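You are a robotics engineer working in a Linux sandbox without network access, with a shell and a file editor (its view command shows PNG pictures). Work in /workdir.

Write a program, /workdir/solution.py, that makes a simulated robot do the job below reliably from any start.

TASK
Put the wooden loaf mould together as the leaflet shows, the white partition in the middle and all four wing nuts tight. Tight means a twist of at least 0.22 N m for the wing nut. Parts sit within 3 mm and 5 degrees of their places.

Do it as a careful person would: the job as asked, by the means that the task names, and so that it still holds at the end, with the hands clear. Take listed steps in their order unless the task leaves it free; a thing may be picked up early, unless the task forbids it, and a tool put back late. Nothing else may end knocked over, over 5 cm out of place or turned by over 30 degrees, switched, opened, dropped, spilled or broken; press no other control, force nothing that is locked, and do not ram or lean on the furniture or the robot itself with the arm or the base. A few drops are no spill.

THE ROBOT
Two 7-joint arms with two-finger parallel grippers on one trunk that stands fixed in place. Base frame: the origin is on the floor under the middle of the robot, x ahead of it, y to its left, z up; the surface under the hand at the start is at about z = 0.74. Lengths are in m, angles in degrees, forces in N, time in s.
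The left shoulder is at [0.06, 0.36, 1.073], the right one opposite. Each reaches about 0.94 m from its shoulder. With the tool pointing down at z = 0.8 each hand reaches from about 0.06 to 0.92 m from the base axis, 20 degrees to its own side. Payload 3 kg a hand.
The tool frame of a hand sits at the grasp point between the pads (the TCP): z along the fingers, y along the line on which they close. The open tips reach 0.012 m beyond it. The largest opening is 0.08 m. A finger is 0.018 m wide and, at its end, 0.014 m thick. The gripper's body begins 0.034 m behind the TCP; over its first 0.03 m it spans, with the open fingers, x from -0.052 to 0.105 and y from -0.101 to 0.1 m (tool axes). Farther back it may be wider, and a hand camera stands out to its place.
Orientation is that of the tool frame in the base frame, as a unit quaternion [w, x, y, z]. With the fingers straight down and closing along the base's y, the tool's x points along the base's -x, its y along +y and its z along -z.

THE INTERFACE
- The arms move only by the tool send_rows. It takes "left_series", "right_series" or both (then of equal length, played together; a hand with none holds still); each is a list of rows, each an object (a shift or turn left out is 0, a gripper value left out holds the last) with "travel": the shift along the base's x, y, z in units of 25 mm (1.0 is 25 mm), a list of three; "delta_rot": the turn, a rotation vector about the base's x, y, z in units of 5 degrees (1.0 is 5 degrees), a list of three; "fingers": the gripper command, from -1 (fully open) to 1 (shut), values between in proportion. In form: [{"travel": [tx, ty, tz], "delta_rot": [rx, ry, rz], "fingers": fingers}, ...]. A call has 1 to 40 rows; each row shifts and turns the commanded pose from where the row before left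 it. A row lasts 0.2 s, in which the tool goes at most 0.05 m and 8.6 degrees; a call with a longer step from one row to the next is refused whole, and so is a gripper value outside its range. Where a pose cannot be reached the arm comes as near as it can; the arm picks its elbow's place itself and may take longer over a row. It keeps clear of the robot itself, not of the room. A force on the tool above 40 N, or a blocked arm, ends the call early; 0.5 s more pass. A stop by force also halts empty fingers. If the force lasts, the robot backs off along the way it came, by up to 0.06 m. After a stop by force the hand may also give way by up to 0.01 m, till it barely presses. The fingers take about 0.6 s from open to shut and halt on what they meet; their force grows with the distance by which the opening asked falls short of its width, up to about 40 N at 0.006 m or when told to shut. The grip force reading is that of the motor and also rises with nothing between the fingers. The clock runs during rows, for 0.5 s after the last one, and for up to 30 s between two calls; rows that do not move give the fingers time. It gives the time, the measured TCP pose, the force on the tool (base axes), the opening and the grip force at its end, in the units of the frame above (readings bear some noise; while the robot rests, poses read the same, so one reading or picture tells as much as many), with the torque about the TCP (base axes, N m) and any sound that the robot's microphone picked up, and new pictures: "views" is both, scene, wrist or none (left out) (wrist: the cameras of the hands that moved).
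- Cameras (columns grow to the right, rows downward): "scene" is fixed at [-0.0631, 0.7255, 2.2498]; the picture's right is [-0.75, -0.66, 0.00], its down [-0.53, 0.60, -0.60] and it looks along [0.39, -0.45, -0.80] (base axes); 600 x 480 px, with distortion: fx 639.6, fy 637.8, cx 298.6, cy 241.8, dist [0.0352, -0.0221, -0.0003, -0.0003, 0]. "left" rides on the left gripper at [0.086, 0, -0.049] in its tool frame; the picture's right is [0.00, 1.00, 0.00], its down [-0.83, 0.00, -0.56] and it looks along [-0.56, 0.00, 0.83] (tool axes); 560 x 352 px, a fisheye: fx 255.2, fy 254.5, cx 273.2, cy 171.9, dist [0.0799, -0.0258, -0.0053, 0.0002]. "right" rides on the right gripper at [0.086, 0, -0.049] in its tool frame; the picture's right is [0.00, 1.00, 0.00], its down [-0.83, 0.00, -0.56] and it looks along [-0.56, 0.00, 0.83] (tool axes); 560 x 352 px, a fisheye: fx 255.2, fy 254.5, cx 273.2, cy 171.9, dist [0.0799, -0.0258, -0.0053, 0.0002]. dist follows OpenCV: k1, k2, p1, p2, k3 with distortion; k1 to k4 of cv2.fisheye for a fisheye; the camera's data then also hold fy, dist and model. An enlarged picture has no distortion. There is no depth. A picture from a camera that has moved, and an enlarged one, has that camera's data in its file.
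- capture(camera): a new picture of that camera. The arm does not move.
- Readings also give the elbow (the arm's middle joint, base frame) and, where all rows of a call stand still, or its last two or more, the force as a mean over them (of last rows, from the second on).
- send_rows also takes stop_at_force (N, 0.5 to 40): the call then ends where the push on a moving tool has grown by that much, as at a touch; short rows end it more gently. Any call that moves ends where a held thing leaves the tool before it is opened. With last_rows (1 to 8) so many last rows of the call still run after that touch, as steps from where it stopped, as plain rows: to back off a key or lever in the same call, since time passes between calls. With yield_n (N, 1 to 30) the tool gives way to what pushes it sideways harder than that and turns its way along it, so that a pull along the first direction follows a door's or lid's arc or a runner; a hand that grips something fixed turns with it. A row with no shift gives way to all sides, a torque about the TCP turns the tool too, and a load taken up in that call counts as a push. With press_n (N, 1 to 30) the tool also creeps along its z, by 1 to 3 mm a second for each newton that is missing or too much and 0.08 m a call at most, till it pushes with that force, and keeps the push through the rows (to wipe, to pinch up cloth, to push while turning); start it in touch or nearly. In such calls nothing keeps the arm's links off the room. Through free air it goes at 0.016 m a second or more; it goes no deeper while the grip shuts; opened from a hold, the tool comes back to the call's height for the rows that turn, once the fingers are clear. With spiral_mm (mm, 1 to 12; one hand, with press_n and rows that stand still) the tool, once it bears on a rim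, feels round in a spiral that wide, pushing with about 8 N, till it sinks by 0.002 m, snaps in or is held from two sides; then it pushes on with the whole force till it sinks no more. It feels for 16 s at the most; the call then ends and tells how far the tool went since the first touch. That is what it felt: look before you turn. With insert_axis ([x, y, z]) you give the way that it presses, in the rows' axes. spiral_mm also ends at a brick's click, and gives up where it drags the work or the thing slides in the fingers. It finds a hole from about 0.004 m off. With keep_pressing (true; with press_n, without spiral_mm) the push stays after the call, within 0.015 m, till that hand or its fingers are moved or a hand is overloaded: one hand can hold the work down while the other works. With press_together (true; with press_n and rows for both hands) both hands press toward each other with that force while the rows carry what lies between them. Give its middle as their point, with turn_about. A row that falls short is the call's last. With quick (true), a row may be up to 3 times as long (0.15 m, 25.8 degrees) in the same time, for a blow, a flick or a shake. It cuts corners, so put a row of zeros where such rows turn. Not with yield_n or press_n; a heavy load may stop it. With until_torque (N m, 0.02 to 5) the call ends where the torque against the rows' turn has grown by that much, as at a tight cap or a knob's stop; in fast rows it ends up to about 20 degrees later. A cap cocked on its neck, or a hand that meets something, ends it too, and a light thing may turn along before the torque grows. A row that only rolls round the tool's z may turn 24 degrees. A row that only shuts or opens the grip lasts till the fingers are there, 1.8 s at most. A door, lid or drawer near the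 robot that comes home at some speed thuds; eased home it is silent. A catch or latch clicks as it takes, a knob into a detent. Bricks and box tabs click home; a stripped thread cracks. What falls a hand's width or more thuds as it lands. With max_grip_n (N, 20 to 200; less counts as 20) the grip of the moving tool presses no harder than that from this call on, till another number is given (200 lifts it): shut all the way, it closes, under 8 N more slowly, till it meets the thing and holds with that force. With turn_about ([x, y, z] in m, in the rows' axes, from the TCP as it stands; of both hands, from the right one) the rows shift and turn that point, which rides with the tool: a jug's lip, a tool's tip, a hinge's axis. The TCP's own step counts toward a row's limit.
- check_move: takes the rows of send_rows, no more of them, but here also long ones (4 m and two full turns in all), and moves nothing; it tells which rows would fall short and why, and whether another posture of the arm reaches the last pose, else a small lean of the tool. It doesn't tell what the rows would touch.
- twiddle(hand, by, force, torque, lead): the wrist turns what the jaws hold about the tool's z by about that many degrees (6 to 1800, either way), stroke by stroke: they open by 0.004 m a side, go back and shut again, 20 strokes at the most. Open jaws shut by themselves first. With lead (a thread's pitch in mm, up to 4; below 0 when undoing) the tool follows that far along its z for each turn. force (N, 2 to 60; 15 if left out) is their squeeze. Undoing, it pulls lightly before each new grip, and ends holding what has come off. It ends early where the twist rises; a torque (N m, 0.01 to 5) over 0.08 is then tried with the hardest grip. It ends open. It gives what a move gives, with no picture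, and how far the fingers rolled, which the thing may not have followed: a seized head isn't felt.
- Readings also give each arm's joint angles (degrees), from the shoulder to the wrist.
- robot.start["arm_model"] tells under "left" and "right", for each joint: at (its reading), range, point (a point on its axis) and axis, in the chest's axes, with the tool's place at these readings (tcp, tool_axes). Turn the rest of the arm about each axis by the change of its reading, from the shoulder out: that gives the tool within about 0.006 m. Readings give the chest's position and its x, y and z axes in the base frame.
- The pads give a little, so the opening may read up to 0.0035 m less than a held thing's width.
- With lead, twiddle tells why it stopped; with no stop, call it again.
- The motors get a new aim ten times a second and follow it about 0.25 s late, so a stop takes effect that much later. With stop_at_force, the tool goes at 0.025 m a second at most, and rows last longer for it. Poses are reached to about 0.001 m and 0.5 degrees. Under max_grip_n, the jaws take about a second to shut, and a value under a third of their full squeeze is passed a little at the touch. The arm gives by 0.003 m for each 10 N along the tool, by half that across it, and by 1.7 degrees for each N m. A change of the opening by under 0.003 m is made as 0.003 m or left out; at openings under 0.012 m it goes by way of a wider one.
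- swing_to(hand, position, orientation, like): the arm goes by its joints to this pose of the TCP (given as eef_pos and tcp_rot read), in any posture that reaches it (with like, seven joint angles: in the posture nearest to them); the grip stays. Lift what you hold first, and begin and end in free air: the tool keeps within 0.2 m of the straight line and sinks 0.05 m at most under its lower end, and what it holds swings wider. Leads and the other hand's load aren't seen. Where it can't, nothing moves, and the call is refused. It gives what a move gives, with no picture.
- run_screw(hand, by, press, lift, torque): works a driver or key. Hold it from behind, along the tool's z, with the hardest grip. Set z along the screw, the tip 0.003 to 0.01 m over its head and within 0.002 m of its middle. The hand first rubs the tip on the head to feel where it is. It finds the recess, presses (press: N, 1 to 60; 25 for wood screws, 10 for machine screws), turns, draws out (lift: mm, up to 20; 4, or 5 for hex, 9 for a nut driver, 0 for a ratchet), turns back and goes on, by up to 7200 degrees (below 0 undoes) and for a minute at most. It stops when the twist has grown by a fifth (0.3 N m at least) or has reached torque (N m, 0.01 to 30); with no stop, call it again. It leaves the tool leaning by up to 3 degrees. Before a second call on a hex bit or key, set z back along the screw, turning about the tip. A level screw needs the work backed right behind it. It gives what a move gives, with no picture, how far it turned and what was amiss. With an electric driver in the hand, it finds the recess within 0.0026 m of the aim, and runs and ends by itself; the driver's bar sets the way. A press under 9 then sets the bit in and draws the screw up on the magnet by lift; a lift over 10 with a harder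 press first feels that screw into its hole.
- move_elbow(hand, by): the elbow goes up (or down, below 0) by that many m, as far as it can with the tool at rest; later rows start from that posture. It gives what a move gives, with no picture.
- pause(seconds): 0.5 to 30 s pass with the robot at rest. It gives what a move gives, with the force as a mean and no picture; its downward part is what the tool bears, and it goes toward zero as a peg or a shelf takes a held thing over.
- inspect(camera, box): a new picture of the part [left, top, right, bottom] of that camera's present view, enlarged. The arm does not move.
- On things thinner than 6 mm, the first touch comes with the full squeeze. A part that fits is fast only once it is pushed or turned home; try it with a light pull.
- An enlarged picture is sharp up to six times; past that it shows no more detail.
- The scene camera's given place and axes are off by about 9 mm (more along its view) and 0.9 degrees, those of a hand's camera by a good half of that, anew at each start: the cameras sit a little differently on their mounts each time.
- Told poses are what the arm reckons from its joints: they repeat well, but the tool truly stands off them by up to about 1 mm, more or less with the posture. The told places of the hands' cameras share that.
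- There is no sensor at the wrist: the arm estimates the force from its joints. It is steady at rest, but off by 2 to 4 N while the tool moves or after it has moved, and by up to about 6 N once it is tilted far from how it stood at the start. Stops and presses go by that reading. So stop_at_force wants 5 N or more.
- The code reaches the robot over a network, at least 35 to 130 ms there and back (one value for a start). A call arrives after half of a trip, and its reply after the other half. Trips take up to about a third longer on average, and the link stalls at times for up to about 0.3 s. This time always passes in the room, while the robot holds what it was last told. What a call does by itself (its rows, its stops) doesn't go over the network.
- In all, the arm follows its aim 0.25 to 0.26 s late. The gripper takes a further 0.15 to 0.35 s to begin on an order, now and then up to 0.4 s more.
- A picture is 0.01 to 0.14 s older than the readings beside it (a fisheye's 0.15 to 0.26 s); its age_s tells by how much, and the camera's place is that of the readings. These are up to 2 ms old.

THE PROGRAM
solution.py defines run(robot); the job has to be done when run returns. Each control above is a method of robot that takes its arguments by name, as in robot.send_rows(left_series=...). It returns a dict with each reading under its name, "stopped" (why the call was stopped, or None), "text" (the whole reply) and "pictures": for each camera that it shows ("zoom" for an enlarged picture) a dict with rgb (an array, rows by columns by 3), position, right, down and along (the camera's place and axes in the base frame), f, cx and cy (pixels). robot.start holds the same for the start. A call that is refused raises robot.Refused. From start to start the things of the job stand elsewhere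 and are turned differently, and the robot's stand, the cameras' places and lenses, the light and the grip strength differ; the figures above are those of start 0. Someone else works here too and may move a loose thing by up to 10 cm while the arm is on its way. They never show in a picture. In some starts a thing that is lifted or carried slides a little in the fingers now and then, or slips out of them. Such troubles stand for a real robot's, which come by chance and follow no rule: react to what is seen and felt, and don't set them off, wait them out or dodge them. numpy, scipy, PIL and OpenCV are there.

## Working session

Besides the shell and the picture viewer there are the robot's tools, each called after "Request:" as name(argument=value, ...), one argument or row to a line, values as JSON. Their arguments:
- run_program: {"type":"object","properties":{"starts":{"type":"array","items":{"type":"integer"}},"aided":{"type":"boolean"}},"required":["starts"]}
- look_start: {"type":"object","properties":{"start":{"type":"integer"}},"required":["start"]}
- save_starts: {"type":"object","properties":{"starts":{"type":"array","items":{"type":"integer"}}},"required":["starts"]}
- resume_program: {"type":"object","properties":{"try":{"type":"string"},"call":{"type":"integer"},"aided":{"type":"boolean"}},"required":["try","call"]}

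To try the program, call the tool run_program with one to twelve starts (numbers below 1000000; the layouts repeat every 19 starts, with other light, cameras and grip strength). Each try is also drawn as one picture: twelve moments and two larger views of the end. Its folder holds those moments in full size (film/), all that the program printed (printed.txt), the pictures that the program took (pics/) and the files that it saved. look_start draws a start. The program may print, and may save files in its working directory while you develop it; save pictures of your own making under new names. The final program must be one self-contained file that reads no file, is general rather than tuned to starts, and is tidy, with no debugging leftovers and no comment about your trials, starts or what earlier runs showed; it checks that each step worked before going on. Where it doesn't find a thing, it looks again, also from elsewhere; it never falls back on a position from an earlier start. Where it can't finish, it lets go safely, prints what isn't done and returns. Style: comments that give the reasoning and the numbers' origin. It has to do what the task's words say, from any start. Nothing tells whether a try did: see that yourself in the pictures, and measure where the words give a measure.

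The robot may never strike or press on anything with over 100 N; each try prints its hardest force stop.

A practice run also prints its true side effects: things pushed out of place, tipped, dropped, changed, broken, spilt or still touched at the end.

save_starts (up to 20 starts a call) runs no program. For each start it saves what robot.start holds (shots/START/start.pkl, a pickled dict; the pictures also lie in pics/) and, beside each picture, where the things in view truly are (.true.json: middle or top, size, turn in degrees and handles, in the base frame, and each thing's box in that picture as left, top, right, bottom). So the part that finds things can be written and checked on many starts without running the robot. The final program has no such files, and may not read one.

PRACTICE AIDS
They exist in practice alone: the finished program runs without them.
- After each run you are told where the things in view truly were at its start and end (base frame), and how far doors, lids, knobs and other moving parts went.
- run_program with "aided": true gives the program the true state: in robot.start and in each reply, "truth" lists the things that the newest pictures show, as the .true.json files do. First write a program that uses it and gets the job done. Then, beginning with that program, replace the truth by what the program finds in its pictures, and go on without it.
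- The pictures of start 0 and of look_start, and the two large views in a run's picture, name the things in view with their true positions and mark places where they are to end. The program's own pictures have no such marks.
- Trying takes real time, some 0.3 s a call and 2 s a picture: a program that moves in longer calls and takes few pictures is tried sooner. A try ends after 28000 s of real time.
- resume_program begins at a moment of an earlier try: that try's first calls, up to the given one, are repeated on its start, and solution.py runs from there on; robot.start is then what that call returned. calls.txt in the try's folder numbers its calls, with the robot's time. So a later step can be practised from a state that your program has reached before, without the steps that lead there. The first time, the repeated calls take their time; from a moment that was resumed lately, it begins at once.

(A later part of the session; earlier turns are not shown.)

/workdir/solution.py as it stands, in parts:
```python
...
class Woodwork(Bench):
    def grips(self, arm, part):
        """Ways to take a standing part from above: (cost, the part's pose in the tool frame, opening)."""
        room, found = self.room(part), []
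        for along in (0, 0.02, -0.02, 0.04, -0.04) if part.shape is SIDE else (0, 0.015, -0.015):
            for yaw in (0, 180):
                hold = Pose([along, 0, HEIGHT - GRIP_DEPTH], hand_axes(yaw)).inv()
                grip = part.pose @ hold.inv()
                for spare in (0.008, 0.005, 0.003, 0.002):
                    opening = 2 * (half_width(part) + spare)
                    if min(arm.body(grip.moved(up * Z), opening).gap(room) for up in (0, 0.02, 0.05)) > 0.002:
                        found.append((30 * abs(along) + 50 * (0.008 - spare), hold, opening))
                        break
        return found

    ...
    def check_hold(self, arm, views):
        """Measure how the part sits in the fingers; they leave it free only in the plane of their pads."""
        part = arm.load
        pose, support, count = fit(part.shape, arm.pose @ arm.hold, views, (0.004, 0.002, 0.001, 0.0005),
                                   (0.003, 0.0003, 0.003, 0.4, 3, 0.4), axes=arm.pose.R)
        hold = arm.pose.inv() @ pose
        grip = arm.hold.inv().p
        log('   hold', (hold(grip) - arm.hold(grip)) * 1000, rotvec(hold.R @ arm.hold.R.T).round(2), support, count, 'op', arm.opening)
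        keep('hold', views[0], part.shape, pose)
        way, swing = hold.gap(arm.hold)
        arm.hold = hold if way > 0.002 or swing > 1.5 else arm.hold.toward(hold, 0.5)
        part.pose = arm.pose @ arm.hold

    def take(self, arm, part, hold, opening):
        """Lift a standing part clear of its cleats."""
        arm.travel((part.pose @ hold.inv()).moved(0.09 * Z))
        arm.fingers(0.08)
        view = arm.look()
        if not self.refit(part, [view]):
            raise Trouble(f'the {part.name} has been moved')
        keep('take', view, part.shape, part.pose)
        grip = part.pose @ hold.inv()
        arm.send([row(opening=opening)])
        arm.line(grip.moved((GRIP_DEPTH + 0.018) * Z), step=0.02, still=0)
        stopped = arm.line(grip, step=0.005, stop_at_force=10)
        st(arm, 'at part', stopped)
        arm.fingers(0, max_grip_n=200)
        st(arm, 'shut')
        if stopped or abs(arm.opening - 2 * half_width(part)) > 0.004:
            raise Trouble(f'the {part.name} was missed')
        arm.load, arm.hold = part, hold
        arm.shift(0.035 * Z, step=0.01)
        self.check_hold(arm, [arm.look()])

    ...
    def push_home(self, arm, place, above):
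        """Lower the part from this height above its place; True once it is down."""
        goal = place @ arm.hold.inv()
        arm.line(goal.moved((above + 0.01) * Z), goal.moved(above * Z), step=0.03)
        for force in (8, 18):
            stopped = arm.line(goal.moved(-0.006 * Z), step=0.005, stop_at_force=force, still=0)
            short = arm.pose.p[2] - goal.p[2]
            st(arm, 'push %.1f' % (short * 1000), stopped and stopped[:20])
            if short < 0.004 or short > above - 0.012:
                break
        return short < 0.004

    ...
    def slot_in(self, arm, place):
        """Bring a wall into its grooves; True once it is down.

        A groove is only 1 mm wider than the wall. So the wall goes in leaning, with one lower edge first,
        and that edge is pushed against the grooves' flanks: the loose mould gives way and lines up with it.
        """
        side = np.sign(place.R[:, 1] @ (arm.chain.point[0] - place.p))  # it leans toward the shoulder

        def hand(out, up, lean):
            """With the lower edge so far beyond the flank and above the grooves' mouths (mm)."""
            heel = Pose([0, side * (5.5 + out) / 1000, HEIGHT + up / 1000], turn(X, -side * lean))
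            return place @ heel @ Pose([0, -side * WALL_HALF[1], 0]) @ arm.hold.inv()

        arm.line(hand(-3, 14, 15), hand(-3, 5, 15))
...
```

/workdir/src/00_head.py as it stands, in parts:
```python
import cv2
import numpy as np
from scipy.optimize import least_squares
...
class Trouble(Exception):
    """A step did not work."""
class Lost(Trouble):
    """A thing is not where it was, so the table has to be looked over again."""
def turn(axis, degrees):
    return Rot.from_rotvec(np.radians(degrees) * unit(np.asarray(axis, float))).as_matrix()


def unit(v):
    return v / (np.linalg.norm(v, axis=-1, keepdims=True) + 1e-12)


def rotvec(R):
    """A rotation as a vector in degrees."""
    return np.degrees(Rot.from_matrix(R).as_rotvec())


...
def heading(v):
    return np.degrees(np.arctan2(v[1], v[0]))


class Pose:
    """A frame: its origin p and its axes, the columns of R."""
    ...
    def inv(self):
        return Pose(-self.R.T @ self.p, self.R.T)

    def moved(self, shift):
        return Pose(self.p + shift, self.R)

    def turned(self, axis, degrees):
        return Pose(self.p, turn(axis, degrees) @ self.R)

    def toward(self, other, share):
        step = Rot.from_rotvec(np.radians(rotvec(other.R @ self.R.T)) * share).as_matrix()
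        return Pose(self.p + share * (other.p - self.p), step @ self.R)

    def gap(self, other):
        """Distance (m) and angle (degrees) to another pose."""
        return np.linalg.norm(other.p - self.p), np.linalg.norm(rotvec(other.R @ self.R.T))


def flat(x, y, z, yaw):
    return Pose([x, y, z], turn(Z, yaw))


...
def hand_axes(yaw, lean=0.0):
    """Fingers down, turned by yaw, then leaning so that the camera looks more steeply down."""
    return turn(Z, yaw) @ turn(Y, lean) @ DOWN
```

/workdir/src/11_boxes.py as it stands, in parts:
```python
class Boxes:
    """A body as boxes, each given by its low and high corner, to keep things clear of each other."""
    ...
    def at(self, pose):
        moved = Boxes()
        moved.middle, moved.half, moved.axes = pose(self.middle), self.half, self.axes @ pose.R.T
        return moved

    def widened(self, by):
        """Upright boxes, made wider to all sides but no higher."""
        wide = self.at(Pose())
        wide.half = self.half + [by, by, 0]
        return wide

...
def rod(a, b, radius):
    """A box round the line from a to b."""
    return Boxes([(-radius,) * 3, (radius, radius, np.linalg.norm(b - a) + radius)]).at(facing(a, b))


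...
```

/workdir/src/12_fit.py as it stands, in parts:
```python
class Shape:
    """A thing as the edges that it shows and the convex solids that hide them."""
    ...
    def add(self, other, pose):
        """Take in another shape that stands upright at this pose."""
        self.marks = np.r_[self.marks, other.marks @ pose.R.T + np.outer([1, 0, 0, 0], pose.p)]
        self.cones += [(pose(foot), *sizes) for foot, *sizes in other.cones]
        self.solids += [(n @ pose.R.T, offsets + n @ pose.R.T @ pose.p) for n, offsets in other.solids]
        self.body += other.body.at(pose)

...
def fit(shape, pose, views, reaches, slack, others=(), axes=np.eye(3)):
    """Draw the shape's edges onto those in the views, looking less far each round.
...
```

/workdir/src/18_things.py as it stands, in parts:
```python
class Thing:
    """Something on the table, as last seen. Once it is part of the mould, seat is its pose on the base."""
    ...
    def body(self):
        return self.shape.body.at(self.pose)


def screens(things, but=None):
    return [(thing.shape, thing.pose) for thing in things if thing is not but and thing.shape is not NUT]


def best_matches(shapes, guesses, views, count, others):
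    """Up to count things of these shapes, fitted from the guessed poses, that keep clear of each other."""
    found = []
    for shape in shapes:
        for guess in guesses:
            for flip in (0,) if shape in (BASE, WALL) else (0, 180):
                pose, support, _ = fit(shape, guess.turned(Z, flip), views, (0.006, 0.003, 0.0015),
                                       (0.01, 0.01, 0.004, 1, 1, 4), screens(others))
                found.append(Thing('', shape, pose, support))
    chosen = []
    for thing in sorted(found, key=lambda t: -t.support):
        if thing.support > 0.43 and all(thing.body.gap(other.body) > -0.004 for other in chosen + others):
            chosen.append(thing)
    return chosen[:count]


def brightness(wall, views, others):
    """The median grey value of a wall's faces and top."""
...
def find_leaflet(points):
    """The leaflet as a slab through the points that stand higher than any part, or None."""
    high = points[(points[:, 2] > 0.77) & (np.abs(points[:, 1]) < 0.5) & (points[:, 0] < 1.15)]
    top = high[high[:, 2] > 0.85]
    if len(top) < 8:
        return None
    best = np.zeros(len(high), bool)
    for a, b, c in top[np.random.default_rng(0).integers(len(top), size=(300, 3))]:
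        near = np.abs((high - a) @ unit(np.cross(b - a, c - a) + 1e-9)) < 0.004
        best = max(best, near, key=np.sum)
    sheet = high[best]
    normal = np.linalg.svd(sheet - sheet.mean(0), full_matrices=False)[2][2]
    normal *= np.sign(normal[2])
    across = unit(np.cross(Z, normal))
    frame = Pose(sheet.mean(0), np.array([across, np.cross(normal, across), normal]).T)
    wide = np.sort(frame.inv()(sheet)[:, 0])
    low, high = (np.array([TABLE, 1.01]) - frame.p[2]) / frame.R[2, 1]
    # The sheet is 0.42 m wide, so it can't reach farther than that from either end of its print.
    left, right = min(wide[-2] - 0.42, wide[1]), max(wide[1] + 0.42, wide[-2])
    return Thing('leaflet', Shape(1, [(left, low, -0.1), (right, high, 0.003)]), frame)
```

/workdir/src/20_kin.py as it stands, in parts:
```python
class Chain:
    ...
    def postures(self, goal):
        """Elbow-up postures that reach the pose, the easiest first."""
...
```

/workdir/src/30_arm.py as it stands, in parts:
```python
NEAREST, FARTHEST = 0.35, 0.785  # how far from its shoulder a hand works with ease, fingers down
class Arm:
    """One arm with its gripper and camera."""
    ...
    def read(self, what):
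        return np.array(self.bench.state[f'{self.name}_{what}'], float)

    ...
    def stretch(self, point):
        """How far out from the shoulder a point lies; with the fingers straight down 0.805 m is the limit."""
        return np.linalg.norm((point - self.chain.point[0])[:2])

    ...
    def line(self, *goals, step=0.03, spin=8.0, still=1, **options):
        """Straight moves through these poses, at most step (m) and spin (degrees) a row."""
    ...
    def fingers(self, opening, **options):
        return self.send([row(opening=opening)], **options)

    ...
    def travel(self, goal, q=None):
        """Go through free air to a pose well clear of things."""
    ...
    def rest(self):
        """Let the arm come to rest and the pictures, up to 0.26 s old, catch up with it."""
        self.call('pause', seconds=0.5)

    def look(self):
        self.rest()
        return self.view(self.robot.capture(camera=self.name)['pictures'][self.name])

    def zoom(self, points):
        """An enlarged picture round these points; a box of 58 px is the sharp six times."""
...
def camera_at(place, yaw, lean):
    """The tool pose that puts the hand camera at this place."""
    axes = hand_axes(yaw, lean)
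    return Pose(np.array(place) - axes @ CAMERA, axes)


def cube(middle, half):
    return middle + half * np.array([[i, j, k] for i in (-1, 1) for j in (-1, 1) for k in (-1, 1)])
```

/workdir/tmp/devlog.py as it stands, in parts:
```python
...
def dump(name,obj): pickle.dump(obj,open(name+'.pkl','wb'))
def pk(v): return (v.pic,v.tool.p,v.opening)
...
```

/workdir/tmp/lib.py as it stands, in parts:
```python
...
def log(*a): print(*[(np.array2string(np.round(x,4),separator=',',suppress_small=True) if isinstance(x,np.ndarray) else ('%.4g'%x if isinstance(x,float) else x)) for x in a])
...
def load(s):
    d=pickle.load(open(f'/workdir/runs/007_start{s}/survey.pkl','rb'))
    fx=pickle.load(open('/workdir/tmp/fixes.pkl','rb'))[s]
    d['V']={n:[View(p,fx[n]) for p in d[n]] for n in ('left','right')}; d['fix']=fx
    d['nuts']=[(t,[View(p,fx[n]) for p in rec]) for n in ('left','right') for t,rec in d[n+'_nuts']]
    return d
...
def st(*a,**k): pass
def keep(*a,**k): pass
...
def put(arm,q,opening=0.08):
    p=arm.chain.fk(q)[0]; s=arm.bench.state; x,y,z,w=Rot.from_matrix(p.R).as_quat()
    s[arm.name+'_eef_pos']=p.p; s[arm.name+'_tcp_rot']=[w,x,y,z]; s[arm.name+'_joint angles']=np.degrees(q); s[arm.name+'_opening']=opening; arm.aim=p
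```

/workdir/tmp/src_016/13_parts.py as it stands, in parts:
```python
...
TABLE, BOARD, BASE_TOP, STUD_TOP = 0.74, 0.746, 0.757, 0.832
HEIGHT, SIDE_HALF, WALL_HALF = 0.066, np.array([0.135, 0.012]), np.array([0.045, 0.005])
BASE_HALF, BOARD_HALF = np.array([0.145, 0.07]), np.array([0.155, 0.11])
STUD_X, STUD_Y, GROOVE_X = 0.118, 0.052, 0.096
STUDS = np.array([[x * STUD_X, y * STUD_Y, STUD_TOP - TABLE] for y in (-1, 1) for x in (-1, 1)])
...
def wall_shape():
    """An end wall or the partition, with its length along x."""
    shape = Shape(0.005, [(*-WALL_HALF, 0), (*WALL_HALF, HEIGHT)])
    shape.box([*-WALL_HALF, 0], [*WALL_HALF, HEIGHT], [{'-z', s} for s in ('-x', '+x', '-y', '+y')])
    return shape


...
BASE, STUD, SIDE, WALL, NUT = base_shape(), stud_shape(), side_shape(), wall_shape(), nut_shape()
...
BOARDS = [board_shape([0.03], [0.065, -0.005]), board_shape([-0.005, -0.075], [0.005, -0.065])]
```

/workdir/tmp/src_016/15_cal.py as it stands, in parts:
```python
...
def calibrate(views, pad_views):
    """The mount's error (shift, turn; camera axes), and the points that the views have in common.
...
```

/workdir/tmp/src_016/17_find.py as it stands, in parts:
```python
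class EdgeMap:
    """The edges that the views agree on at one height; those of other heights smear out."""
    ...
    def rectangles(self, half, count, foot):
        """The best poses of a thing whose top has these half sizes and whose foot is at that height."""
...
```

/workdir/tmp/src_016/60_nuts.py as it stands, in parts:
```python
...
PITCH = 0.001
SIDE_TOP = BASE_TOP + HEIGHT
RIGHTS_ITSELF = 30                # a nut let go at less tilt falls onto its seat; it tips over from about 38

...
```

```bash
cd /workdir; cat > src/40_bench.py <<'EOF'


# Camera place, yaw and lean for the left hand's survey; the right hand's is its mirror image. The views
# cover that half of the table from all round, with the hand above anything that stands there.
SURVEY = [((0.42, 0.36, 1.17), 0, 15), ((0.62, 0.36, 1.16), 0, 38), ((0.60, 0.47, 1.17), -75, 5),
          ((0.66, 0.25, 1.2), -165, 20), ((0.58, 0.2, 1.09), -100, 35), ((0.58, 0.08, 1.18), 70, 25),
          ((0.42, 0.06, 1.15), 0, 5)]
AREA = (0.58, 0.0), (0.33, 0.6)  # middle and half sizes of the part of the table that the hands can reach
WOOD = 'base', 'side', 'end wall', 'partition'


class Bench:
    """The two arms and what is known of the things before them."""
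    def __init__(self, robot):
        self.robot, self.state = robot, robot.start
        self.arms = [Arm(self, 'left'), Arm(self, 'right')]
        self.things, self.points, self.surveys = [], np.zeros((0, 3)), 0

    def named(self, *names):
        return [thing for thing in self.things if thing.name in names]

    def loose(self, *names):
        return [thing for thing in self.named(*names) if not thing.seat]

    def seated(self, *names):
        return [thing for thing in self.named(*names) if thing.seat]

    @property
    def base(self):
        return self.named('base')[0]

    def mould(self):
        """The wooden parts put together so far, as one shape in the base's frame."""
        shape = Shape(1)
        for part in self.seated(*WOOD):
            shape.add(part.shape, part.seat)
        return shape

    def place_mould(self, pose):
        for part in self.seated(*WOOD, 'nut'):
            part.pose = pose @ part.seat

    def room(self, arm, *but):
        """Everything that this arm's hand could meet."""
        bodies = [thing.body for thing in self.things if thing not in (arm.load, *but)]
        bodies += [other.body(other.pose) for other in self.arms if other is not arm]
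        return sum(bodies, Boxes([(0.2, -1, 0.6), (1.3, 1, TABLE)]))

    def free_spots(self, arm, taker):
        """Places that both arms reach where a thing may be set down: on the boards or between them."""
        boards, room = self.named('board'), self.room(arm)
        spots = [board.pose([x, y, BOARD - TABLE]) for board in boards
                 for x in np.linspace(-0.127, 0.127, 9) for y in np.linspace(-0.082, 0.082, 5)]
        # The table's own edges aren't looked for; what lies between the things on it is table.
        corners = [thing.pose(cube(0, np.r_[half, 0]))[:, :2] for thing, half in
                   [(self.base, BASE_HALF)] + [(board, BOARD_HALF) for board in boards]]
        table = cv2.convexHull(np.float32(np.concatenate(corners)))
        spots += [np.array([x, y, TABLE]) for x in np.arange(0.33, 0.8, 0.035) for y in np.arange(-0.4, 0.4, 0.035)
                  if cv2.pointPolygonTest(table, (x, y), True) > 0.03]
        return [spot for spot in spots if all(NEAREST < one.stretch(spot) < FARTHEST - 0.02 for one in (arm, taker))
                and Boxes([spot + [-0.02, -0.02, 0.0035], spot + [0.02, 0.02, 0.05]]).gap(room) > 0]

    def park(self, arm):
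        if not arm.parked:
            arm.travel(Pose([0.33, 0.52 * arm.sign, 1.08], hand_axes(25 * arm.sign)))
            arm.parked = True

    def make_way(self, arm):
        """Only one arm is over the table at a time."""
        if arm.parked:
            for other in self.arms:
                self.park(other)
            arm.parked = False

    def look_over(self, arm):
        """Pictures of the arm's half of the table; the first ones also calibrate its camera."""
        self.make_way(arm)
        arm.fingers(0.08)
        views, aside = [], (0, 1, -1)[self.surveys % 3]  # each survey looks from somewhat other places
        for (x, y, z), yaw, lean in SURVEY:
            pose = camera_at([x, (y + 0.025 * aside) * arm.sign, z], (yaw + 10 * aside) * arm.sign, lean)
            arm.swing(pose, arm.chain.postures(pose)[0])
            arm.rest()
            views.append(arm.look())
        if not arm.fix.any():
            pads = [arm.zoom(arm.pose(cube(np.array([0, side * 0.046, 0.001]), np.array([0.014, 0.014, 0.017]))))
                    for side in (-1, 1)]
            arm.fix, points = calibrate(views, pads)
            log('fix', arm.name, arm.fix, len(points))
            self.points = np.r_[self.points, points]
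        return views

    def survey(self):
        """Look over the whole table; gives the pictures."""
        try:
            for arm in self.arms:
                self.park(arm)
            views = [view for arm in self.arms for view in self.look_over(arm)]
        finally:
            self.surveys += 1
        dump('survey%d' % self.surveys, [(pk(v), self.arms[i // 7].fix) for i, v in enumerate(views)])
        self.find_parts(views)
        return views

    def find_parts(self, views):
        """Find the mould as far as it is built, the loose wooden parts, the boards and the leaflet."""
        tops, lows = (EdgeMap(views, height, *AREA) for height in (0.81, 0.75))
        guesses = lows.rectangles(BASE_HALF, 4, TABLE)
        if self.things:
            was = self.base.pose
            guesses = [was] + [guess for guess in both_ways(guesses) if guess.R[:, 0] @ was.R[:, 0] > 0]
        found = best_matches('base', [self.mould() if self.things else BASE], guesses, views, 1, [])
        if not found:
            raise Lost('the base was not found')
        if not self.things:
            self.things = found
            self.base.seat = Pose()
        self.place_mould(found[0].pose)
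        log('mould', found[0].pose.p, found[0].support)
        boards = [board.pose for board in self.named('board')]
        things = self.things = [part for part in self.seated(*WOOD, 'nut') if self.in_place(part, views)]
        things += find_leaflet(self.points)
        sides, walls = 2 - len(self.named('side')), 3 - len(self.named('end wall', 'partition'))
        if sides:
            things += best_matches('side', [SIDE], both_ways(tops.rectangles(SIDE_HALF, 8, 0.745)), views, sides, things)
        if walls:
            things += best_matches('end wall', [WALL], tops.rectangles(WALL_HALF, 10, 0.745), views, walls, things)
        # A board's edges are faint, so each wall, if it stands in its cleats, also tells where one might lie.
        boards += both_ways(lows.rectangles(BOARD_HALF, 5, TABLE) + [
            Pose(wall.pose([s * 0.04, s * y, 0]) * [1, 1, 0] + TABLE * Z, wall.pose.R)
            for wall in self.loose('end wall') for y in (0.03, -0.005) for s in (-1, 1)])
        things += best_matches('board', BOARDS, boards, views, 2, things)
        for board in self.named('board'):
            board.pose = flat(*board.pose.p[:2], TABLE, heading(board.pose.R[:, 0]))
        for thing in things:
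            log('found', thing.name, thing.pose.p, heading(thing.pose.R[:, 0]), thing.support)
        if len(self.named(*WOOD)) < 6:
            raise Lost('not all the wooden parts were found')
        if not self.named('partition'):
            max(self.loose('end wall'), key=lambda wall: brightness(wall, views, things)).name = 'partition'

    def in_place(self, part, views):
        """Whether the pictures show a side or wall where it was put."""
        if part.name in ('base', 'nut'):
            return True
        pose, support, _ = fit(part.shape, part.pose, views, (0.003, 0.0015), (0.003, 0.003, 0.003, 1, 1, 2),
                               screens(self.seated(*WOOD), part))
        log('   in place', part.name, (part.pose.inv() @ pose).p * 1000, support)
        return support > 0.3

    def refit(self, shape, pose, views, others=(), reaches=(0.004, 0.002, 0.001, 0.0007)):
        """The pose of a standing thing, fitted anew; None if it is not there any more."""
        new, support, count = fit(shape, pose, views, reaches, (0.005, 0.005, 0.0007, 0.1, 0.1, 2), others)
        log('   refit', (new.p - pose.p) * 1000, rotvec(new.R @ pose.R.T).round(2), support, count)
        keep('refit', views[0], shape, new)
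        return new if support > 0.4 and count > 20 else None

    def refit_mould(self, views, arm):
        others = [thing for thing in self.things if thing not in self.seated(*WOOD)]
        if arm.load:
            arm.load.pose = arm.pose @ arm.hold
        pose = self.refit(self.mould(), self.base.pose, views, screens(others), (0.006, 0.003, 0.0015, 0.001))
        if not pose:
            raise Lost('the mould has been moved')
        self.place_mould(pose)
EOF
python3 - <<'EOF'
def sub(f,a,b):
    s=open(f).read(); assert s.count(a)==1,(f,a,s.count(a)); open(f,'w').write(s.replace(a,b))
f='/workdir/src/18_things.py'
s=open(f).read(); i=s.index('def best_matches'); k=s.index('    chosen = []')
s=s[:i]+'''def both_ways(poses):
    return [pose.turned(Z, flip) for pose in poses for flip in (0, 180)]


def best_matches(name, shapes, guesses, views, count, others):
    """Up to count things of these shapes, fitted from the guessed poses, that keep clear of each other."""
    found = [Thing(name, shape, *fit(shape, guess, views, (0.006, 0.003, 0.0015), (0.01, 0.01, 0.004, 1, 1, 4),
                                     screens(others))[:2]) for shape in shapes for guess in guesses]
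'''+s[k:]
s=s.replace('''stand higher than any part, or None."""''','''stand higher than any part; a list of one or none."""''').replace("        return None\n    best","        return []\n    best")
s=s.replace("    return Thing('leaflet', Shape(1, [(left, low, -0.1), (right, high, 0.003)]), frame)","    return [Thing('leaflet', Shape(1, [(left, low, -0.1), (right, high, 0.003)]), frame)]")
open(f,'w').write(s)
sub('/workdir/src/00_head.py','import cv2\n','from itertools import permutations\n\nimport cv2\n')
EOF
cat > src/50_wood.py <<'EOF'


GRIP_DEPTH = 0.013  # the TCP below a part's top: the pads bear fully, and the camera still sees the top
SEATS = {'side': [flat(0, s * STUD_Y, BASE_TOP - TABLE, 90 + 90 * s) for s in (-1, 1)],  # the grooves face inward
         'end wall': [flat(s * GROOVE_X, 0, BASE_TOP - TABLE, 90) for s in (-1, 1)],
         'partition': [flat(0, 0, BASE_TOP - TABLE, 90)],
         'nut': [Pose([x, y, SIDE_TOP - TABLE]) for x, y, _ in STUDS]}


def half_width(part):
    return part.shape.body.half[0, 1]


class Woodwork(Bench):
    """Putting the sides and the walls in."""
    def free_seats(self, name):
        return [seat for seat in SEATS[name] if not any(part.seat is seat for part in self.things)]

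    def grips(self, arm, part):
        """Ways to take a standing part from above: (cost, the part's pose in the tool frame, opening)."""
        room, found = self.room(arm, part), []
        for along in (0, 0.02, -0.02, 0.04, -0.04) if part.shape is SIDE else (0, 0.015, -0.015):
            for yaw in (0, 180):
                hold = Pose([along, 0, HEIGHT - GRIP_DEPTH], hand_axes(yaw)).inv()
                grip = part.pose @ hold.inv()
                for spare in (0.008, 0.005, 0.003, 0.002):
                    opening = 2 * (half_width(part) + spare)
                    if min(arm.body(grip.moved(up * Z), opening).gap(room) for up in (0, 0.02, 0.05)) > 0.002:
                        found.append((30 * abs(along) + 50 * (0.008 - spare), hold, opening))
                        break
        return found

    def best_way(self, part, place):
        """The easiest way to bring a part to a place: (cost, arm, hold, opening, place); the arm is None for none."""
        found = [(99, None, None, None, place)]
        for arm in self.arms:
            for cost, hold, opening in self.grips(arm, part):
                for end in both_ways([place]) if part.shape is WALL else [place]:
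                    hands = [(pose @ hold.inv()).moved(0.1 * Z) for pose in (part.pose, end)]
                    if max(arm.stretch(hand.p) for hand in hands) < FARTHEST + 0.01:
                        strains = [min(map(arm.chain.strain, arm.chain.postures(hand)), default=10) for hand in hands]
                        found.append((cost + sum(s * s for s in strains), arm, hold, opening, end))
        return min(found, key=lambda way: way[0])

    def put_next(self, name):
        """Pair the loose parts of a kind with the free seats, and put in the easiest of them."""
        parts, seats = self.loose(name), self.free_seats(name)
        ways = {(part, seat): self.best_way(part, self.base.pose @ seat) for part in parts for seat in seats}
        order = min(permutations(seats), key=lambda order: sum(ways[pair][0] for pair in zip(parts, order)))
        part, seat = min(zip(parts, order), key=lambda pair: ways[pair][0])
        cost, arm, hold, opening, place = ways[part, seat]
        log(name, arm and arm.name, hold and hold.p, opening, cost)
        if arm:
            self.take(arm, part, hold, opening)
            self.put_side(arm, seat) if name == 'side' else self.put_wall(arm, seat, place)
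            part.seat = seat
            self.place_mould(self.base.pose)
            return
        # No arm reaches both the part and its seat, so one hands it to the other by way of the table.
        _, arm, hold, opening, _ = self.best_way(part, part.pose)
        if not arm:
            raise Trouble(f'no hand can take the {name}')
        self.take(arm, part, hold, opening)
        self.put_aside(arm, min(self.arms, key=lambda one: one.stretch(place.p)))

    def check_hold(self, arm, view):
        """Measure how the part sits in the fingers; they leave it free only in the plane of their pads."""
        part = arm.load
        fits = []
        for slid in [0 * X] + [turn(Y, a) @ X * far for far in (0.005, 0.011) for a in range(0, 360, 60)]:
            fits.append(fit(part.shape, arm.pose @ arm.hold.moved(slid), [view], (0.004, 0.002, 0.001, 0.0005),
                            (0.003, 0.0003, 0.003, 0.4, 3, 0.4), axes=arm.pose.R))
            if fits[0][1] > 0.6:
                break
        pose, support, count = max(fits, key=lambda f: f[1])
        hold = arm.pose.inv() @ pose
        grip = arm.hold.inv().p
        log('   hold', (hold(grip) - arm.hold(grip)) * 1000, rotvec(hold.R @ arm.hold.R.T).round(2), support, count, 'op', arm.opening, len(fits))
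        keep('hold', view, part.shape, pose)
        way, swing = hold.gap(arm.hold)
        if support > 0.4:
            arm.hold = hold if way > 0.002 or swing > 1.5 else arm.hold.toward(hold, 0.5)
        part.pose = arm.pose @ arm.hold

    def grasp(self, arm, part, hold, opening):
        """Look at a standing part once more, and shut the fingers on it."""
        arm.travel((part.pose @ hold.inv()).moved(0.09 * Z))
        arm.fingers(0.08)
        pose = self.refit(part.shape, part.pose, [arm.look()], screens(self.things, part))
        if not pose:
            raise Lost(f'the {part.name} has been moved')
        part.pose = pose
        grip = pose @ hold.inv()
        arm.fingers(opening)
        arm.line(grip.moved((GRIP_DEPTH + 0.018) * Z), step=0.02, still=0)
        if arm.line(grip, step=0.005, stop_at_force=10):
            raise Lost(f'the fingers met something on the way to the {part.name}')
        arm.fingers(0, max_grip_n=200)
        st(arm, 'shut')
        if abs(arm.opening - 2 * half_width(part)) > 0.004:
            raise Lost(f'the {part.name} was missed')

    def take(self, arm, part, hold, opening):
        """Lift a standing part clear of its cleats."""
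        self.grasp(arm, part, hold, opening)
        arm.load, arm.hold = part, hold
        arm.shift(0.035 * Z, step=0.01)
        self.check_hold(arm, arm.look())

    def let_go(self, arm):
        arm.load = None
        arm.fingers(arm.opening + 0.012)
        arm.shift(0.06 * Z, step=0.015)

    def put_aside(self, arm, taker):
        """Stand the held part on a free spot."""
        part, room = arm.load, self.room(arm).widened(0.02)
        was = heading((arm.pose @ arm.hold).R[:, 0])
        for spot in sorted(self.free_spots(arm, taker), key=lambda spot: np.linalg.norm(spot - arm.pose.p)):
            for yaw in (0, 30, -30, 60, -60, 90):
                place = flat(*spot, was + yaw)
                hand = place @ arm.hold.inv()
                if arm.body(hand.moved(0.002 * Z), arm.opening + 0.012).gap(room) > 0 and arm.chain.postures(hand):
                    arm.travel(hand.moved(0.05 * Z))
                    arm.line(hand.moved(0.015 * Z), step=0.02)
                    arm.line(hand.moved(-0.005 * Z), step=0.004, stop_at_force=8)
                    part.pose = place
                    return self.let_go(arm)
        raise Trouble(f'there is no place to put the {part.name} down')

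    def push_home(self, arm, goal, forces, jammed):
        """Push the held part down to the hand's goal; True once it is there. Above jammed, force is no use."""
        for force in forces:
            stopped = arm.line(goal.moved(-0.006 * Z), step=0.005, stop_at_force=force, still=0)
            short = arm.pose.p[2] - goal.p[2]
            st(arm, 'push %.1f' % (short * 1000), stopped and stopped[:20])
            if not 0.004 < short < jammed:
                break
        return short < 0.004

    def put_side(self, arm, seat):
        """Lower the held side over its two studs."""
        above = STUD_TOP - BASE_TOP + 0.006
        outward = self.base.pose.R @ unit(seat.p * Y)
        for _ in range(3):
            # The held side hides what is under it, so the base is looked at from beside it.
            over, room = (self.base.pose @ seat @ arm.hold.inv()).moved((above + 0.015) * Z), self.room(arm)
            stands = [over.moved(out * outward + back * over.R[:, 0]) for out in (0.075, -0.15) for back in (0.05, 0)]
            arm.travel(next((pose for pose in stands if arm.stretch(pose.p) < FARTHEST and arm.chain.postures(pose)
                             and arm.body(pose).gap(room) > 0.015), over))
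            view = arm.look()
            self.check_hold(arm, view)
            self.refit_mould([view], arm)
            goal = self.base.pose @ seat @ arm.hold.inv()
            arm.line(goal.moved((above + 0.01) * Z), goal.moved(above * Z))
            if self.push_home(arm, goal, (8, 18), above - 0.012):
                # Out against its studs, the side leaves the walls the most room; the base gives a little.
                arm.shift(0.002 * outward, step=0.001)
                self.base.pose = self.base.pose.moved(0.001 * outward)
                return self.let_go(arm)
            arm.line(goal.moved((above + 0.015) * Z), step=0.01)
        raise Trouble('a side does not go onto its studs')

    def put_wall(self, arm, seat, place):
        """Slide the held wall down its grooves."""
        for _ in range(3):
            # From beside its place, the held wall leaves both grooves' mouths in view.
            aside = self.base.pose.R[:, 0] * (-0.026 if seat.p[0] > 0 else 0.026)
            arm.travel((place @ arm.hold.inv()).moved((HEIGHT + 0.024) * Z + aside))
            view = arm.look()
            self.check_hold(arm, view)
            self.refit_mould([view], arm)
            ends = []
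            for side in self.named('side'):
                mouth, others = np.array([side.seat.inv()(seat.p)[0], 0.009, HEIGHT]), screens(self.things, side)
                pose = self.refit(SIDE, side.pose, [view], others) or side.pose
                close = arm.zoom(cube(pose(mouth), 0.022))
                old = pose
                pose, support, count = fit(SIDE, pose, [close], (0.001, 0.0005, 0.0003), (0.002, 0.002, 0.0002, 0.05, 0.05, 0.3), others)
                log('   groove', (pose(mouth) - old(mouth)) * 1000, support, count)
                keep('groove', close, SIDE, pose)
                ends.append(pose(mouth))
            along = (ends[1] - ends[0]) * np.sign((ends[1] - ends[0]) @ place.R[:, 0])
            place = flat(*np.mean(ends, 0) - HEIGHT * Z, heading(along))
            if self.slot_in(arm, place):
                return self.let_go(arm)
            arm.shift((place.p[2] + HEIGHT + 0.02 - (arm.pose @ arm.hold).p[2]) * Z, step=0.01)
        raise Trouble('a wall does not go into its grooves')

    def slot_in(self, arm, place):
        """Bring a wall into its grooves; True once it is down.

        A groove is only 1 mm wider than the wall. So the wall goes in leaning, with one lower edge first,
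        and that edge is pushed against the grooves' flanks: the loose mould gives way and lines up with it.
        """
        side = -np.sign(place.R[:, 1] @ arm.outward(place.p))  # it leans toward the shoulder

        def hand(out, up, lean):
            """With the lower edge so far beyond the flank and above the grooves' mouths (mm)."""
            heel = Pose([0, side * (5.5 + out) / 1000, HEIGHT + up / 1000], turn(X, -side * lean))
            return place @ heel @ Pose([0, -side * WALL_HALF[1], 0]) @ arm.hold.inv()

        arm.line(hand(-3, 14, 15), hand(-3, 5, 15))
        for step in ((-3, -1.8, 15), (1.5, -3, 15), (2.5, -5, 7), (3, -9, 0)):
            if arm.line(hand(*step), step=0.0015, spin=2.5, still=0, stop_at_force=16):
                st(arm, 'slot %s stopped' % (step,))
                return False
        self.place_mould(self.base.pose.moved(side * 0.002 * place.R[:, 1]))
        return self.push_home(arm, hand(2, -1000 * HEIGHT, 0), (10, 20), HEIGHT)

    def best_shift(self):
        """The shift of the mould after which the hands can work best at all four studs; None if they can now."""
        mould = self.mould().body.at(self.base.pose)
        others = sum((thing.body for thing in self.things if not thing.seat), Boxes())
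        leaflet = sum((thing.body for thing in self.named('leaflet')), Boxes())

        def want(shift):
            """How much reach is missing, or room for the hand, which sweeps 0.125 m round a stud."""
            return max(max(min(arm.stretch(top) for arm in self.arms) - FARTHEST + 0.012,
                           0.14 - rod(top + 0.04 * Z, top + 0.15 * Z, 0.001).gap(leaflet, 0.14))
                       for top in self.base.pose(STUDS) + shift)

        need = min(mould.gap(others) - 0.001, 0.008)
        shifts = [far * turn(Z, a) @ X for far in (0.015, 0.03, 0.043) for a in range(0, 360, 10)]
        shifts = [shift for shift in shifts if np.linalg.norm(self.drawn + shift) < 0.044  # no thing is to go 5 cm
                  and all(mould.at(Pose(t * shift)).gap(others) > need for t in (0.5, 1))]
        best = min(shifts + [0 * X], key=lambda shift: want(shift) + 0.1 * np.linalg.norm(shift))
        log('want', want(0 * X), want(best), best)
        return best if want(0 * X) - want(best) > 0.004 else None

    def draw_near(self):
        """Slide the mould by one of its sides to where the hands can work at all four studs."""
        shift = self.best_shift()
        if shift is None:
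            return
        ways = [(self.best_way(side, side.pose), side) for side in self.seated('side')]
        (_, arm, hold, opening, _), side = min(ways, key=lambda way: way[0][0])
        if arm:
            self.grasp(arm, side, hold, opening)
            start = arm.pose.p
            arm.shift(shift, step=0.004, stop_at_force=20)
            self.drawn = self.drawn + arm.pose.p - start
            self.place_mould(self.base.pose.moved((arm.pose.p - start) * [1, 1, 0]))
            self.let_go(arm)
            self.refit_mould([arm.look()], arm)
EOF
python3 - <<'EOF'
def sub(f,a,b):
    s=open(f).read(); assert s.count(a)==1,(f,a,s.count(a)); open(f,'w').write(s.replace(a,b))
sub('/workdir/src/13_parts.py',"STUD_X, STUD_Y, GROOVE_X =","SIDE_TOP = BASE_TOP + HEIGHT\nSTUD_X, STUD_Y, GROOVE_X =")
sub('/workdir/src/50_wood.py','''    def free_seats(self''','''    drawn = np.zeros(3)  # how far the mould has been slid

    def free_seats(self''')
EOF
```

```text
(no output)
```

```bash
cd /workdir && ls -la src tmp | head -120 && wc -l src/*.py && cat src/00_head.py
```

```text
src:
total 128
drwxr-xr-x 2 agent agent  4096 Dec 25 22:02 .
drwxr-xr-x 9 agent agent  4096 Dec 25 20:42 ..
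-rw-r--r-- 1 agent agent  2574 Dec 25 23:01 00_head.py
-rw-r--r-- 1 agent agent  4001 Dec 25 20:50 10_cam.py
-rw-r--r-- 1 agent agent  2715 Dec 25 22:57 11_boxes.py
-rw-r--r-- 1 agent agent  8414 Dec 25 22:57 12_fit.py
-rw-r--r-- 1 agent agent  5350 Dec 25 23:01 13_parts.py
-rw-r--r-- 1 agent agent  4301 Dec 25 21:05 15_cal.py
-rw-r--r-- 1 agent agent  4148 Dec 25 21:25 16_nutfind.py
-rw-r--r-- 1 agent agent  3560 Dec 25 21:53 17_find.py
-rw-r--r-- 1 agent agent  3047 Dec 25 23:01 18_things.py
-rw-r--r-- 1 agent agent  2941 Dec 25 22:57 20_kin.py
-rw-r--r-- 1 agent agent 10243 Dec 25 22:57 30_arm.py
-rw-r--r-- 1 agent agent  8495 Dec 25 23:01 40_bench.py
-rw-r--r-- 1 agent agent 13641 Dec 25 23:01 50_wood.py
-rw-r--r-- 1 agent agent 16588 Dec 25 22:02 60_nuts.py

tmp:
total 39320
drwxr-xr-x 3 agent agent     4096 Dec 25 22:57 .
drwxr-xr-x 9 agent agent     4096 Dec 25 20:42 ..
-rw-r--r-- 1 agent agent    77494 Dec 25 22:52 a.png
-rw-r--r-- 1 agent agent  2332504 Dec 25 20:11 b.png
-rw-r--r-- 1 agent agent     2505 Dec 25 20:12 cam_old.py
-rw-r--r-- 1 agent agent     1189 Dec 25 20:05 dev0.py
-rw-r--r-- 1 agent agent     1045 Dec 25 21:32 devlog.py
-rw-r--r-- 1 agent agent     1923 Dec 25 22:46 e.py
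-rw-r--r-- 1 agent agent     3205 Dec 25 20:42 e1.py
-rw-r--r-- 1 agent agent     1911 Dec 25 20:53 e2.py
-rw-r--r-- 1 agent agent     3629 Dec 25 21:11 e3.py
-rw-r--r-- 1 agent agent      807 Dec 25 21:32 e4.py
-rw-r--r-- 1 agent agent     1037 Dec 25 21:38 e5.py
-rw-r--r-- 1 agent agent     1038 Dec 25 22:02 e6.py
-rw-r--r-- 1 agent agent     1716 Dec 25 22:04 e7.py
-rw-r--r-- 1 agent agent     1310 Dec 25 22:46 e8.py
-rw-r--r-- 1 agent agent      176 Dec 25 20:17 fix4r.npy
-rw-r--r-- 1 agent agent     1959 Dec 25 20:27 fixes.pkl
-rw-r--r-- 1 agent agent     1952 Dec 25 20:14 kin_old.py
-rw-r--r-- 1 agent agent     3082 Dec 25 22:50 lib.py
-rw-r--r-- 1 agent agent      679 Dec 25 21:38 m.py
-rwxr-xr-x 1 agent agent      109 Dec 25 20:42 mk.sh
-rw-r--r-- 1 agent agent      319 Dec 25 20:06 mont.py
-rw-r--r-- 1 agent agent 26357846 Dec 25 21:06 nutdata.pkl
-rw-r--r-- 1 agent agent     7426 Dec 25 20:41 nutposes.pkl
-rw-r--r-- 1 agent agent      613 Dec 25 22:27 resume.py
-rw-r--r-- 1 agent agent  2409672 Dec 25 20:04 scenes0.png
-rw-r--r-- 1 agent agent  2397766 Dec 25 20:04 scenes1.png
-rw-r--r-- 1 agent agent  2870198 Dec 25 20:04 scenes2.png
drwxr-xr-x 2 agent agent     4096 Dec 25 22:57 src_016
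-rw-r--r-- 1 agent agent  1221112 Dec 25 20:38 stud15.png
-rw-r--r-- 1 agent agent  1140837 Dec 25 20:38 stud18.png
-rw-r--r-- 1 agent agent  1154180 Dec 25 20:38 stud8.png
-rw-r--r-- 1 agent agent     1870 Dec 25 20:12 t1.py
-rw-r--r-- 1 agent agent     1762 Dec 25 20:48 t10.py
-rw-r--r-- 1 agent agent     1393 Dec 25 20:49 t11.py
-rw-r--r-- 1 agent agent      736 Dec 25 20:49 t12.py
-rw-r--r-- 1 agent agent     1044 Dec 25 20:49 t13.py
-rw-r--r-- 1 agent agent      664 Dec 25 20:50 t14.py
-rw-r--r-- 1 agent agent     1746 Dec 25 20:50 t15.py
-rw-r--r-- 1 agent agent      952 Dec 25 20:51 t16.py
-rw-r--r-- 1 agent agent     1504 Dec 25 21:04 t17.py
-rw-r--r-- 1 agent agent      951 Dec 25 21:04 t18.py
-rw-r--r-- 1 agent agent      808 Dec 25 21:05 t19.py
-rw-r--r-- 1 agent agent     1870 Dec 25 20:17 t1b.py
-rw-r--r-- 1 agent agent     1231 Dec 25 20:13 t2.py
-rw-r--r-- 1 agent agent      960 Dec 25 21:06 t20.py
-rw-r--r-- 1 agent agent     2291 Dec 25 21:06 t21.py
-rw-r--r-- 1 agent agent      823 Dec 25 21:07 t22.py
-rw-r--r-- 1 agent agent      800 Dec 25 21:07 t23.py
-rw-r--r-- 1 agent agent      281 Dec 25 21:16 t24.py
-rw-r--r-- 1 agent agent      999 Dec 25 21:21 t25.py
-rw-r--r-- 1 agent agent     1221 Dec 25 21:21 t26.py
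-rw-r--r-- 1 agent agent      668 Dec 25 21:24 t27.py
-rw-r--r-- 1 agent agent     1601 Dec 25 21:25 t28.py
-rw-r--r-- 1 agent agent      642 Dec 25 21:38 t29.py
-rw-r--r-- 1 agent agent     1232 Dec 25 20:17 t2b.py
-rw-r--r-- 1 agent agent     2023 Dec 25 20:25 t3.py
-rw-r--r-- 1 agent agent     1350 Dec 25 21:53 t30.py
-rw-r--r-- 1 agent agent     1107 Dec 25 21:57 t31.py
-rw-r--r-- 1 agent agent     1862 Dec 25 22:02 t32.py
-rw-r--r-- 1 agent agent      771 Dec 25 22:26 t33.py
-rw-r--r-- 1 agent agent     1128 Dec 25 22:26 t34.py
-rw-r--r-- 1 agent agent      545 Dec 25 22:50 t35.py
-rw-r--r-- 1 agent agent     1602 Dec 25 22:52 t36.py
-rw-r--r-- 1 agent agent      616 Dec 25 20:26 t4.py
-rw-r--r-- 1 agent agent      169 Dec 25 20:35 t5.py
-rw-r--r-- 1 agent agent      683 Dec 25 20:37 t6.py
-rw-r--r-- 1 agent agent     1089 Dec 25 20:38 t7.py
-rw-r--r-- 1 agent agent      907 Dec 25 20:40 t8.py
-rw-r--r-- 1 agent agent      464 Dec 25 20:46 t9.py
-rw-r--r-- 1 agent agent    24200 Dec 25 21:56 worlds.pkl
   88 src/00_head.py
   93 src/10_cam.py
   52 src/11_boxes.py
  165 src/12_fit.py
  111 src/13_parts.py
   83 src/15_cal.py
   68 src/16_nutfind.py
   58 src/17_find.py
   60 src/18_things.py
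   60 src/20_kin.py
  198 src/30_arm.py
  165 src/40_bench.py
  247 src/50_wood.py
  286 src/60_nuts.py
 1734 total
from itertools import permutations

import cv2
import numpy as np
from scipy.optimize import least_squares
from scipy.spatial.transform import Rotation as Rot

cv2.setNumThreads(1)
X, Y, Z = np.eye(3)
DOWN = np.diag([-1.0, 1.0, -1.0])       # fingers straight down, closing along the base's y
CAMERA = np.array([0.086, 0.0, -0.049])  # the hand camera's place in the tool frame
CAMERA_LEAN = 34.2                      # it looks this far off the tool's z, toward the fingers


class Trouble(Exception):
    """A step did not work."""


class Lost(Trouble):
    """A thing is not where it was, so the table has to be looked over again."""


def turn(axis, degrees):
    return Rot.from_rotvec(np.radians(degrees) * unit(np.asarray(axis, float))).as_matrix()


def unit(v):
    return v / (np.linalg.norm(v, axis=-1, keepdims=True) + 1e-12)


def rotvec(R):
    """A rotation as a vector in degrees."""
    return np.degrees(Rot.from_matrix(R).as_rotvec())


def angle(a, b):
    return np.degrees(np.arccos(np.clip(unit(a) @ unit(b), -1, 1)))


def heading(v):
    return np.degrees(np.arctan2(v[1], v[0]))


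class Pose:
    """A frame: its origin p and its axes, the columns of R."""
    def __init__(self, p=(0, 0, 0), R=np.eye(3)):
        self.p, self.R = np.array(p, float), np.array(R, float)

    def __matmul__(self, other):
        return Pose(self.p + self.R @ other.p, self.R @ other.R)

    def __call__(self, points):
        return np.asarray(points) @ self.R.T + self.p

    def inv(self):
        return Pose(-self.R.T @ self.p, self.R.T)

    def moved(self, shift):
        return Pose(self.p + shift, self.R)

    def turned(self, axis, degrees):
        return Pose(self.p, turn(axis, degrees) @ self.R)

    def toward(self, other, share):
        step = Rot.from_rotvec(np.radians(rotvec(other.R @ self.R.T)) * share).as_matrix()
        return Pose(self.p + share * (other.p - self.p), step @ self.R)

    def gap(self, other):
        """Distance (m) and angle (degrees) to another pose."""
        return np.linalg.norm(other.p - self.p), np.linalg.norm(rotvec(other.R @ self.R.T))


def flat(x, y, z, yaw):
    return Pose([x, y, z], turn(Z, yaw))


def facing(point, eye):
    """A frame at the point with its z toward the eye."""
    z = unit(eye - point)
    x = unit(np.cross(Y if abs(z[1]) < 0.9 else X, z))
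    return Pose(point, np.array([x, np.cross(z, x), z]).T)


def hand_axes(yaw, lean=0.0):
    """Fingers down, turned by yaw, then leaning so that the camera looks more steeply down."""
    return turn(Z, yaw) @ turn(Y, lean) @ DOWN
```

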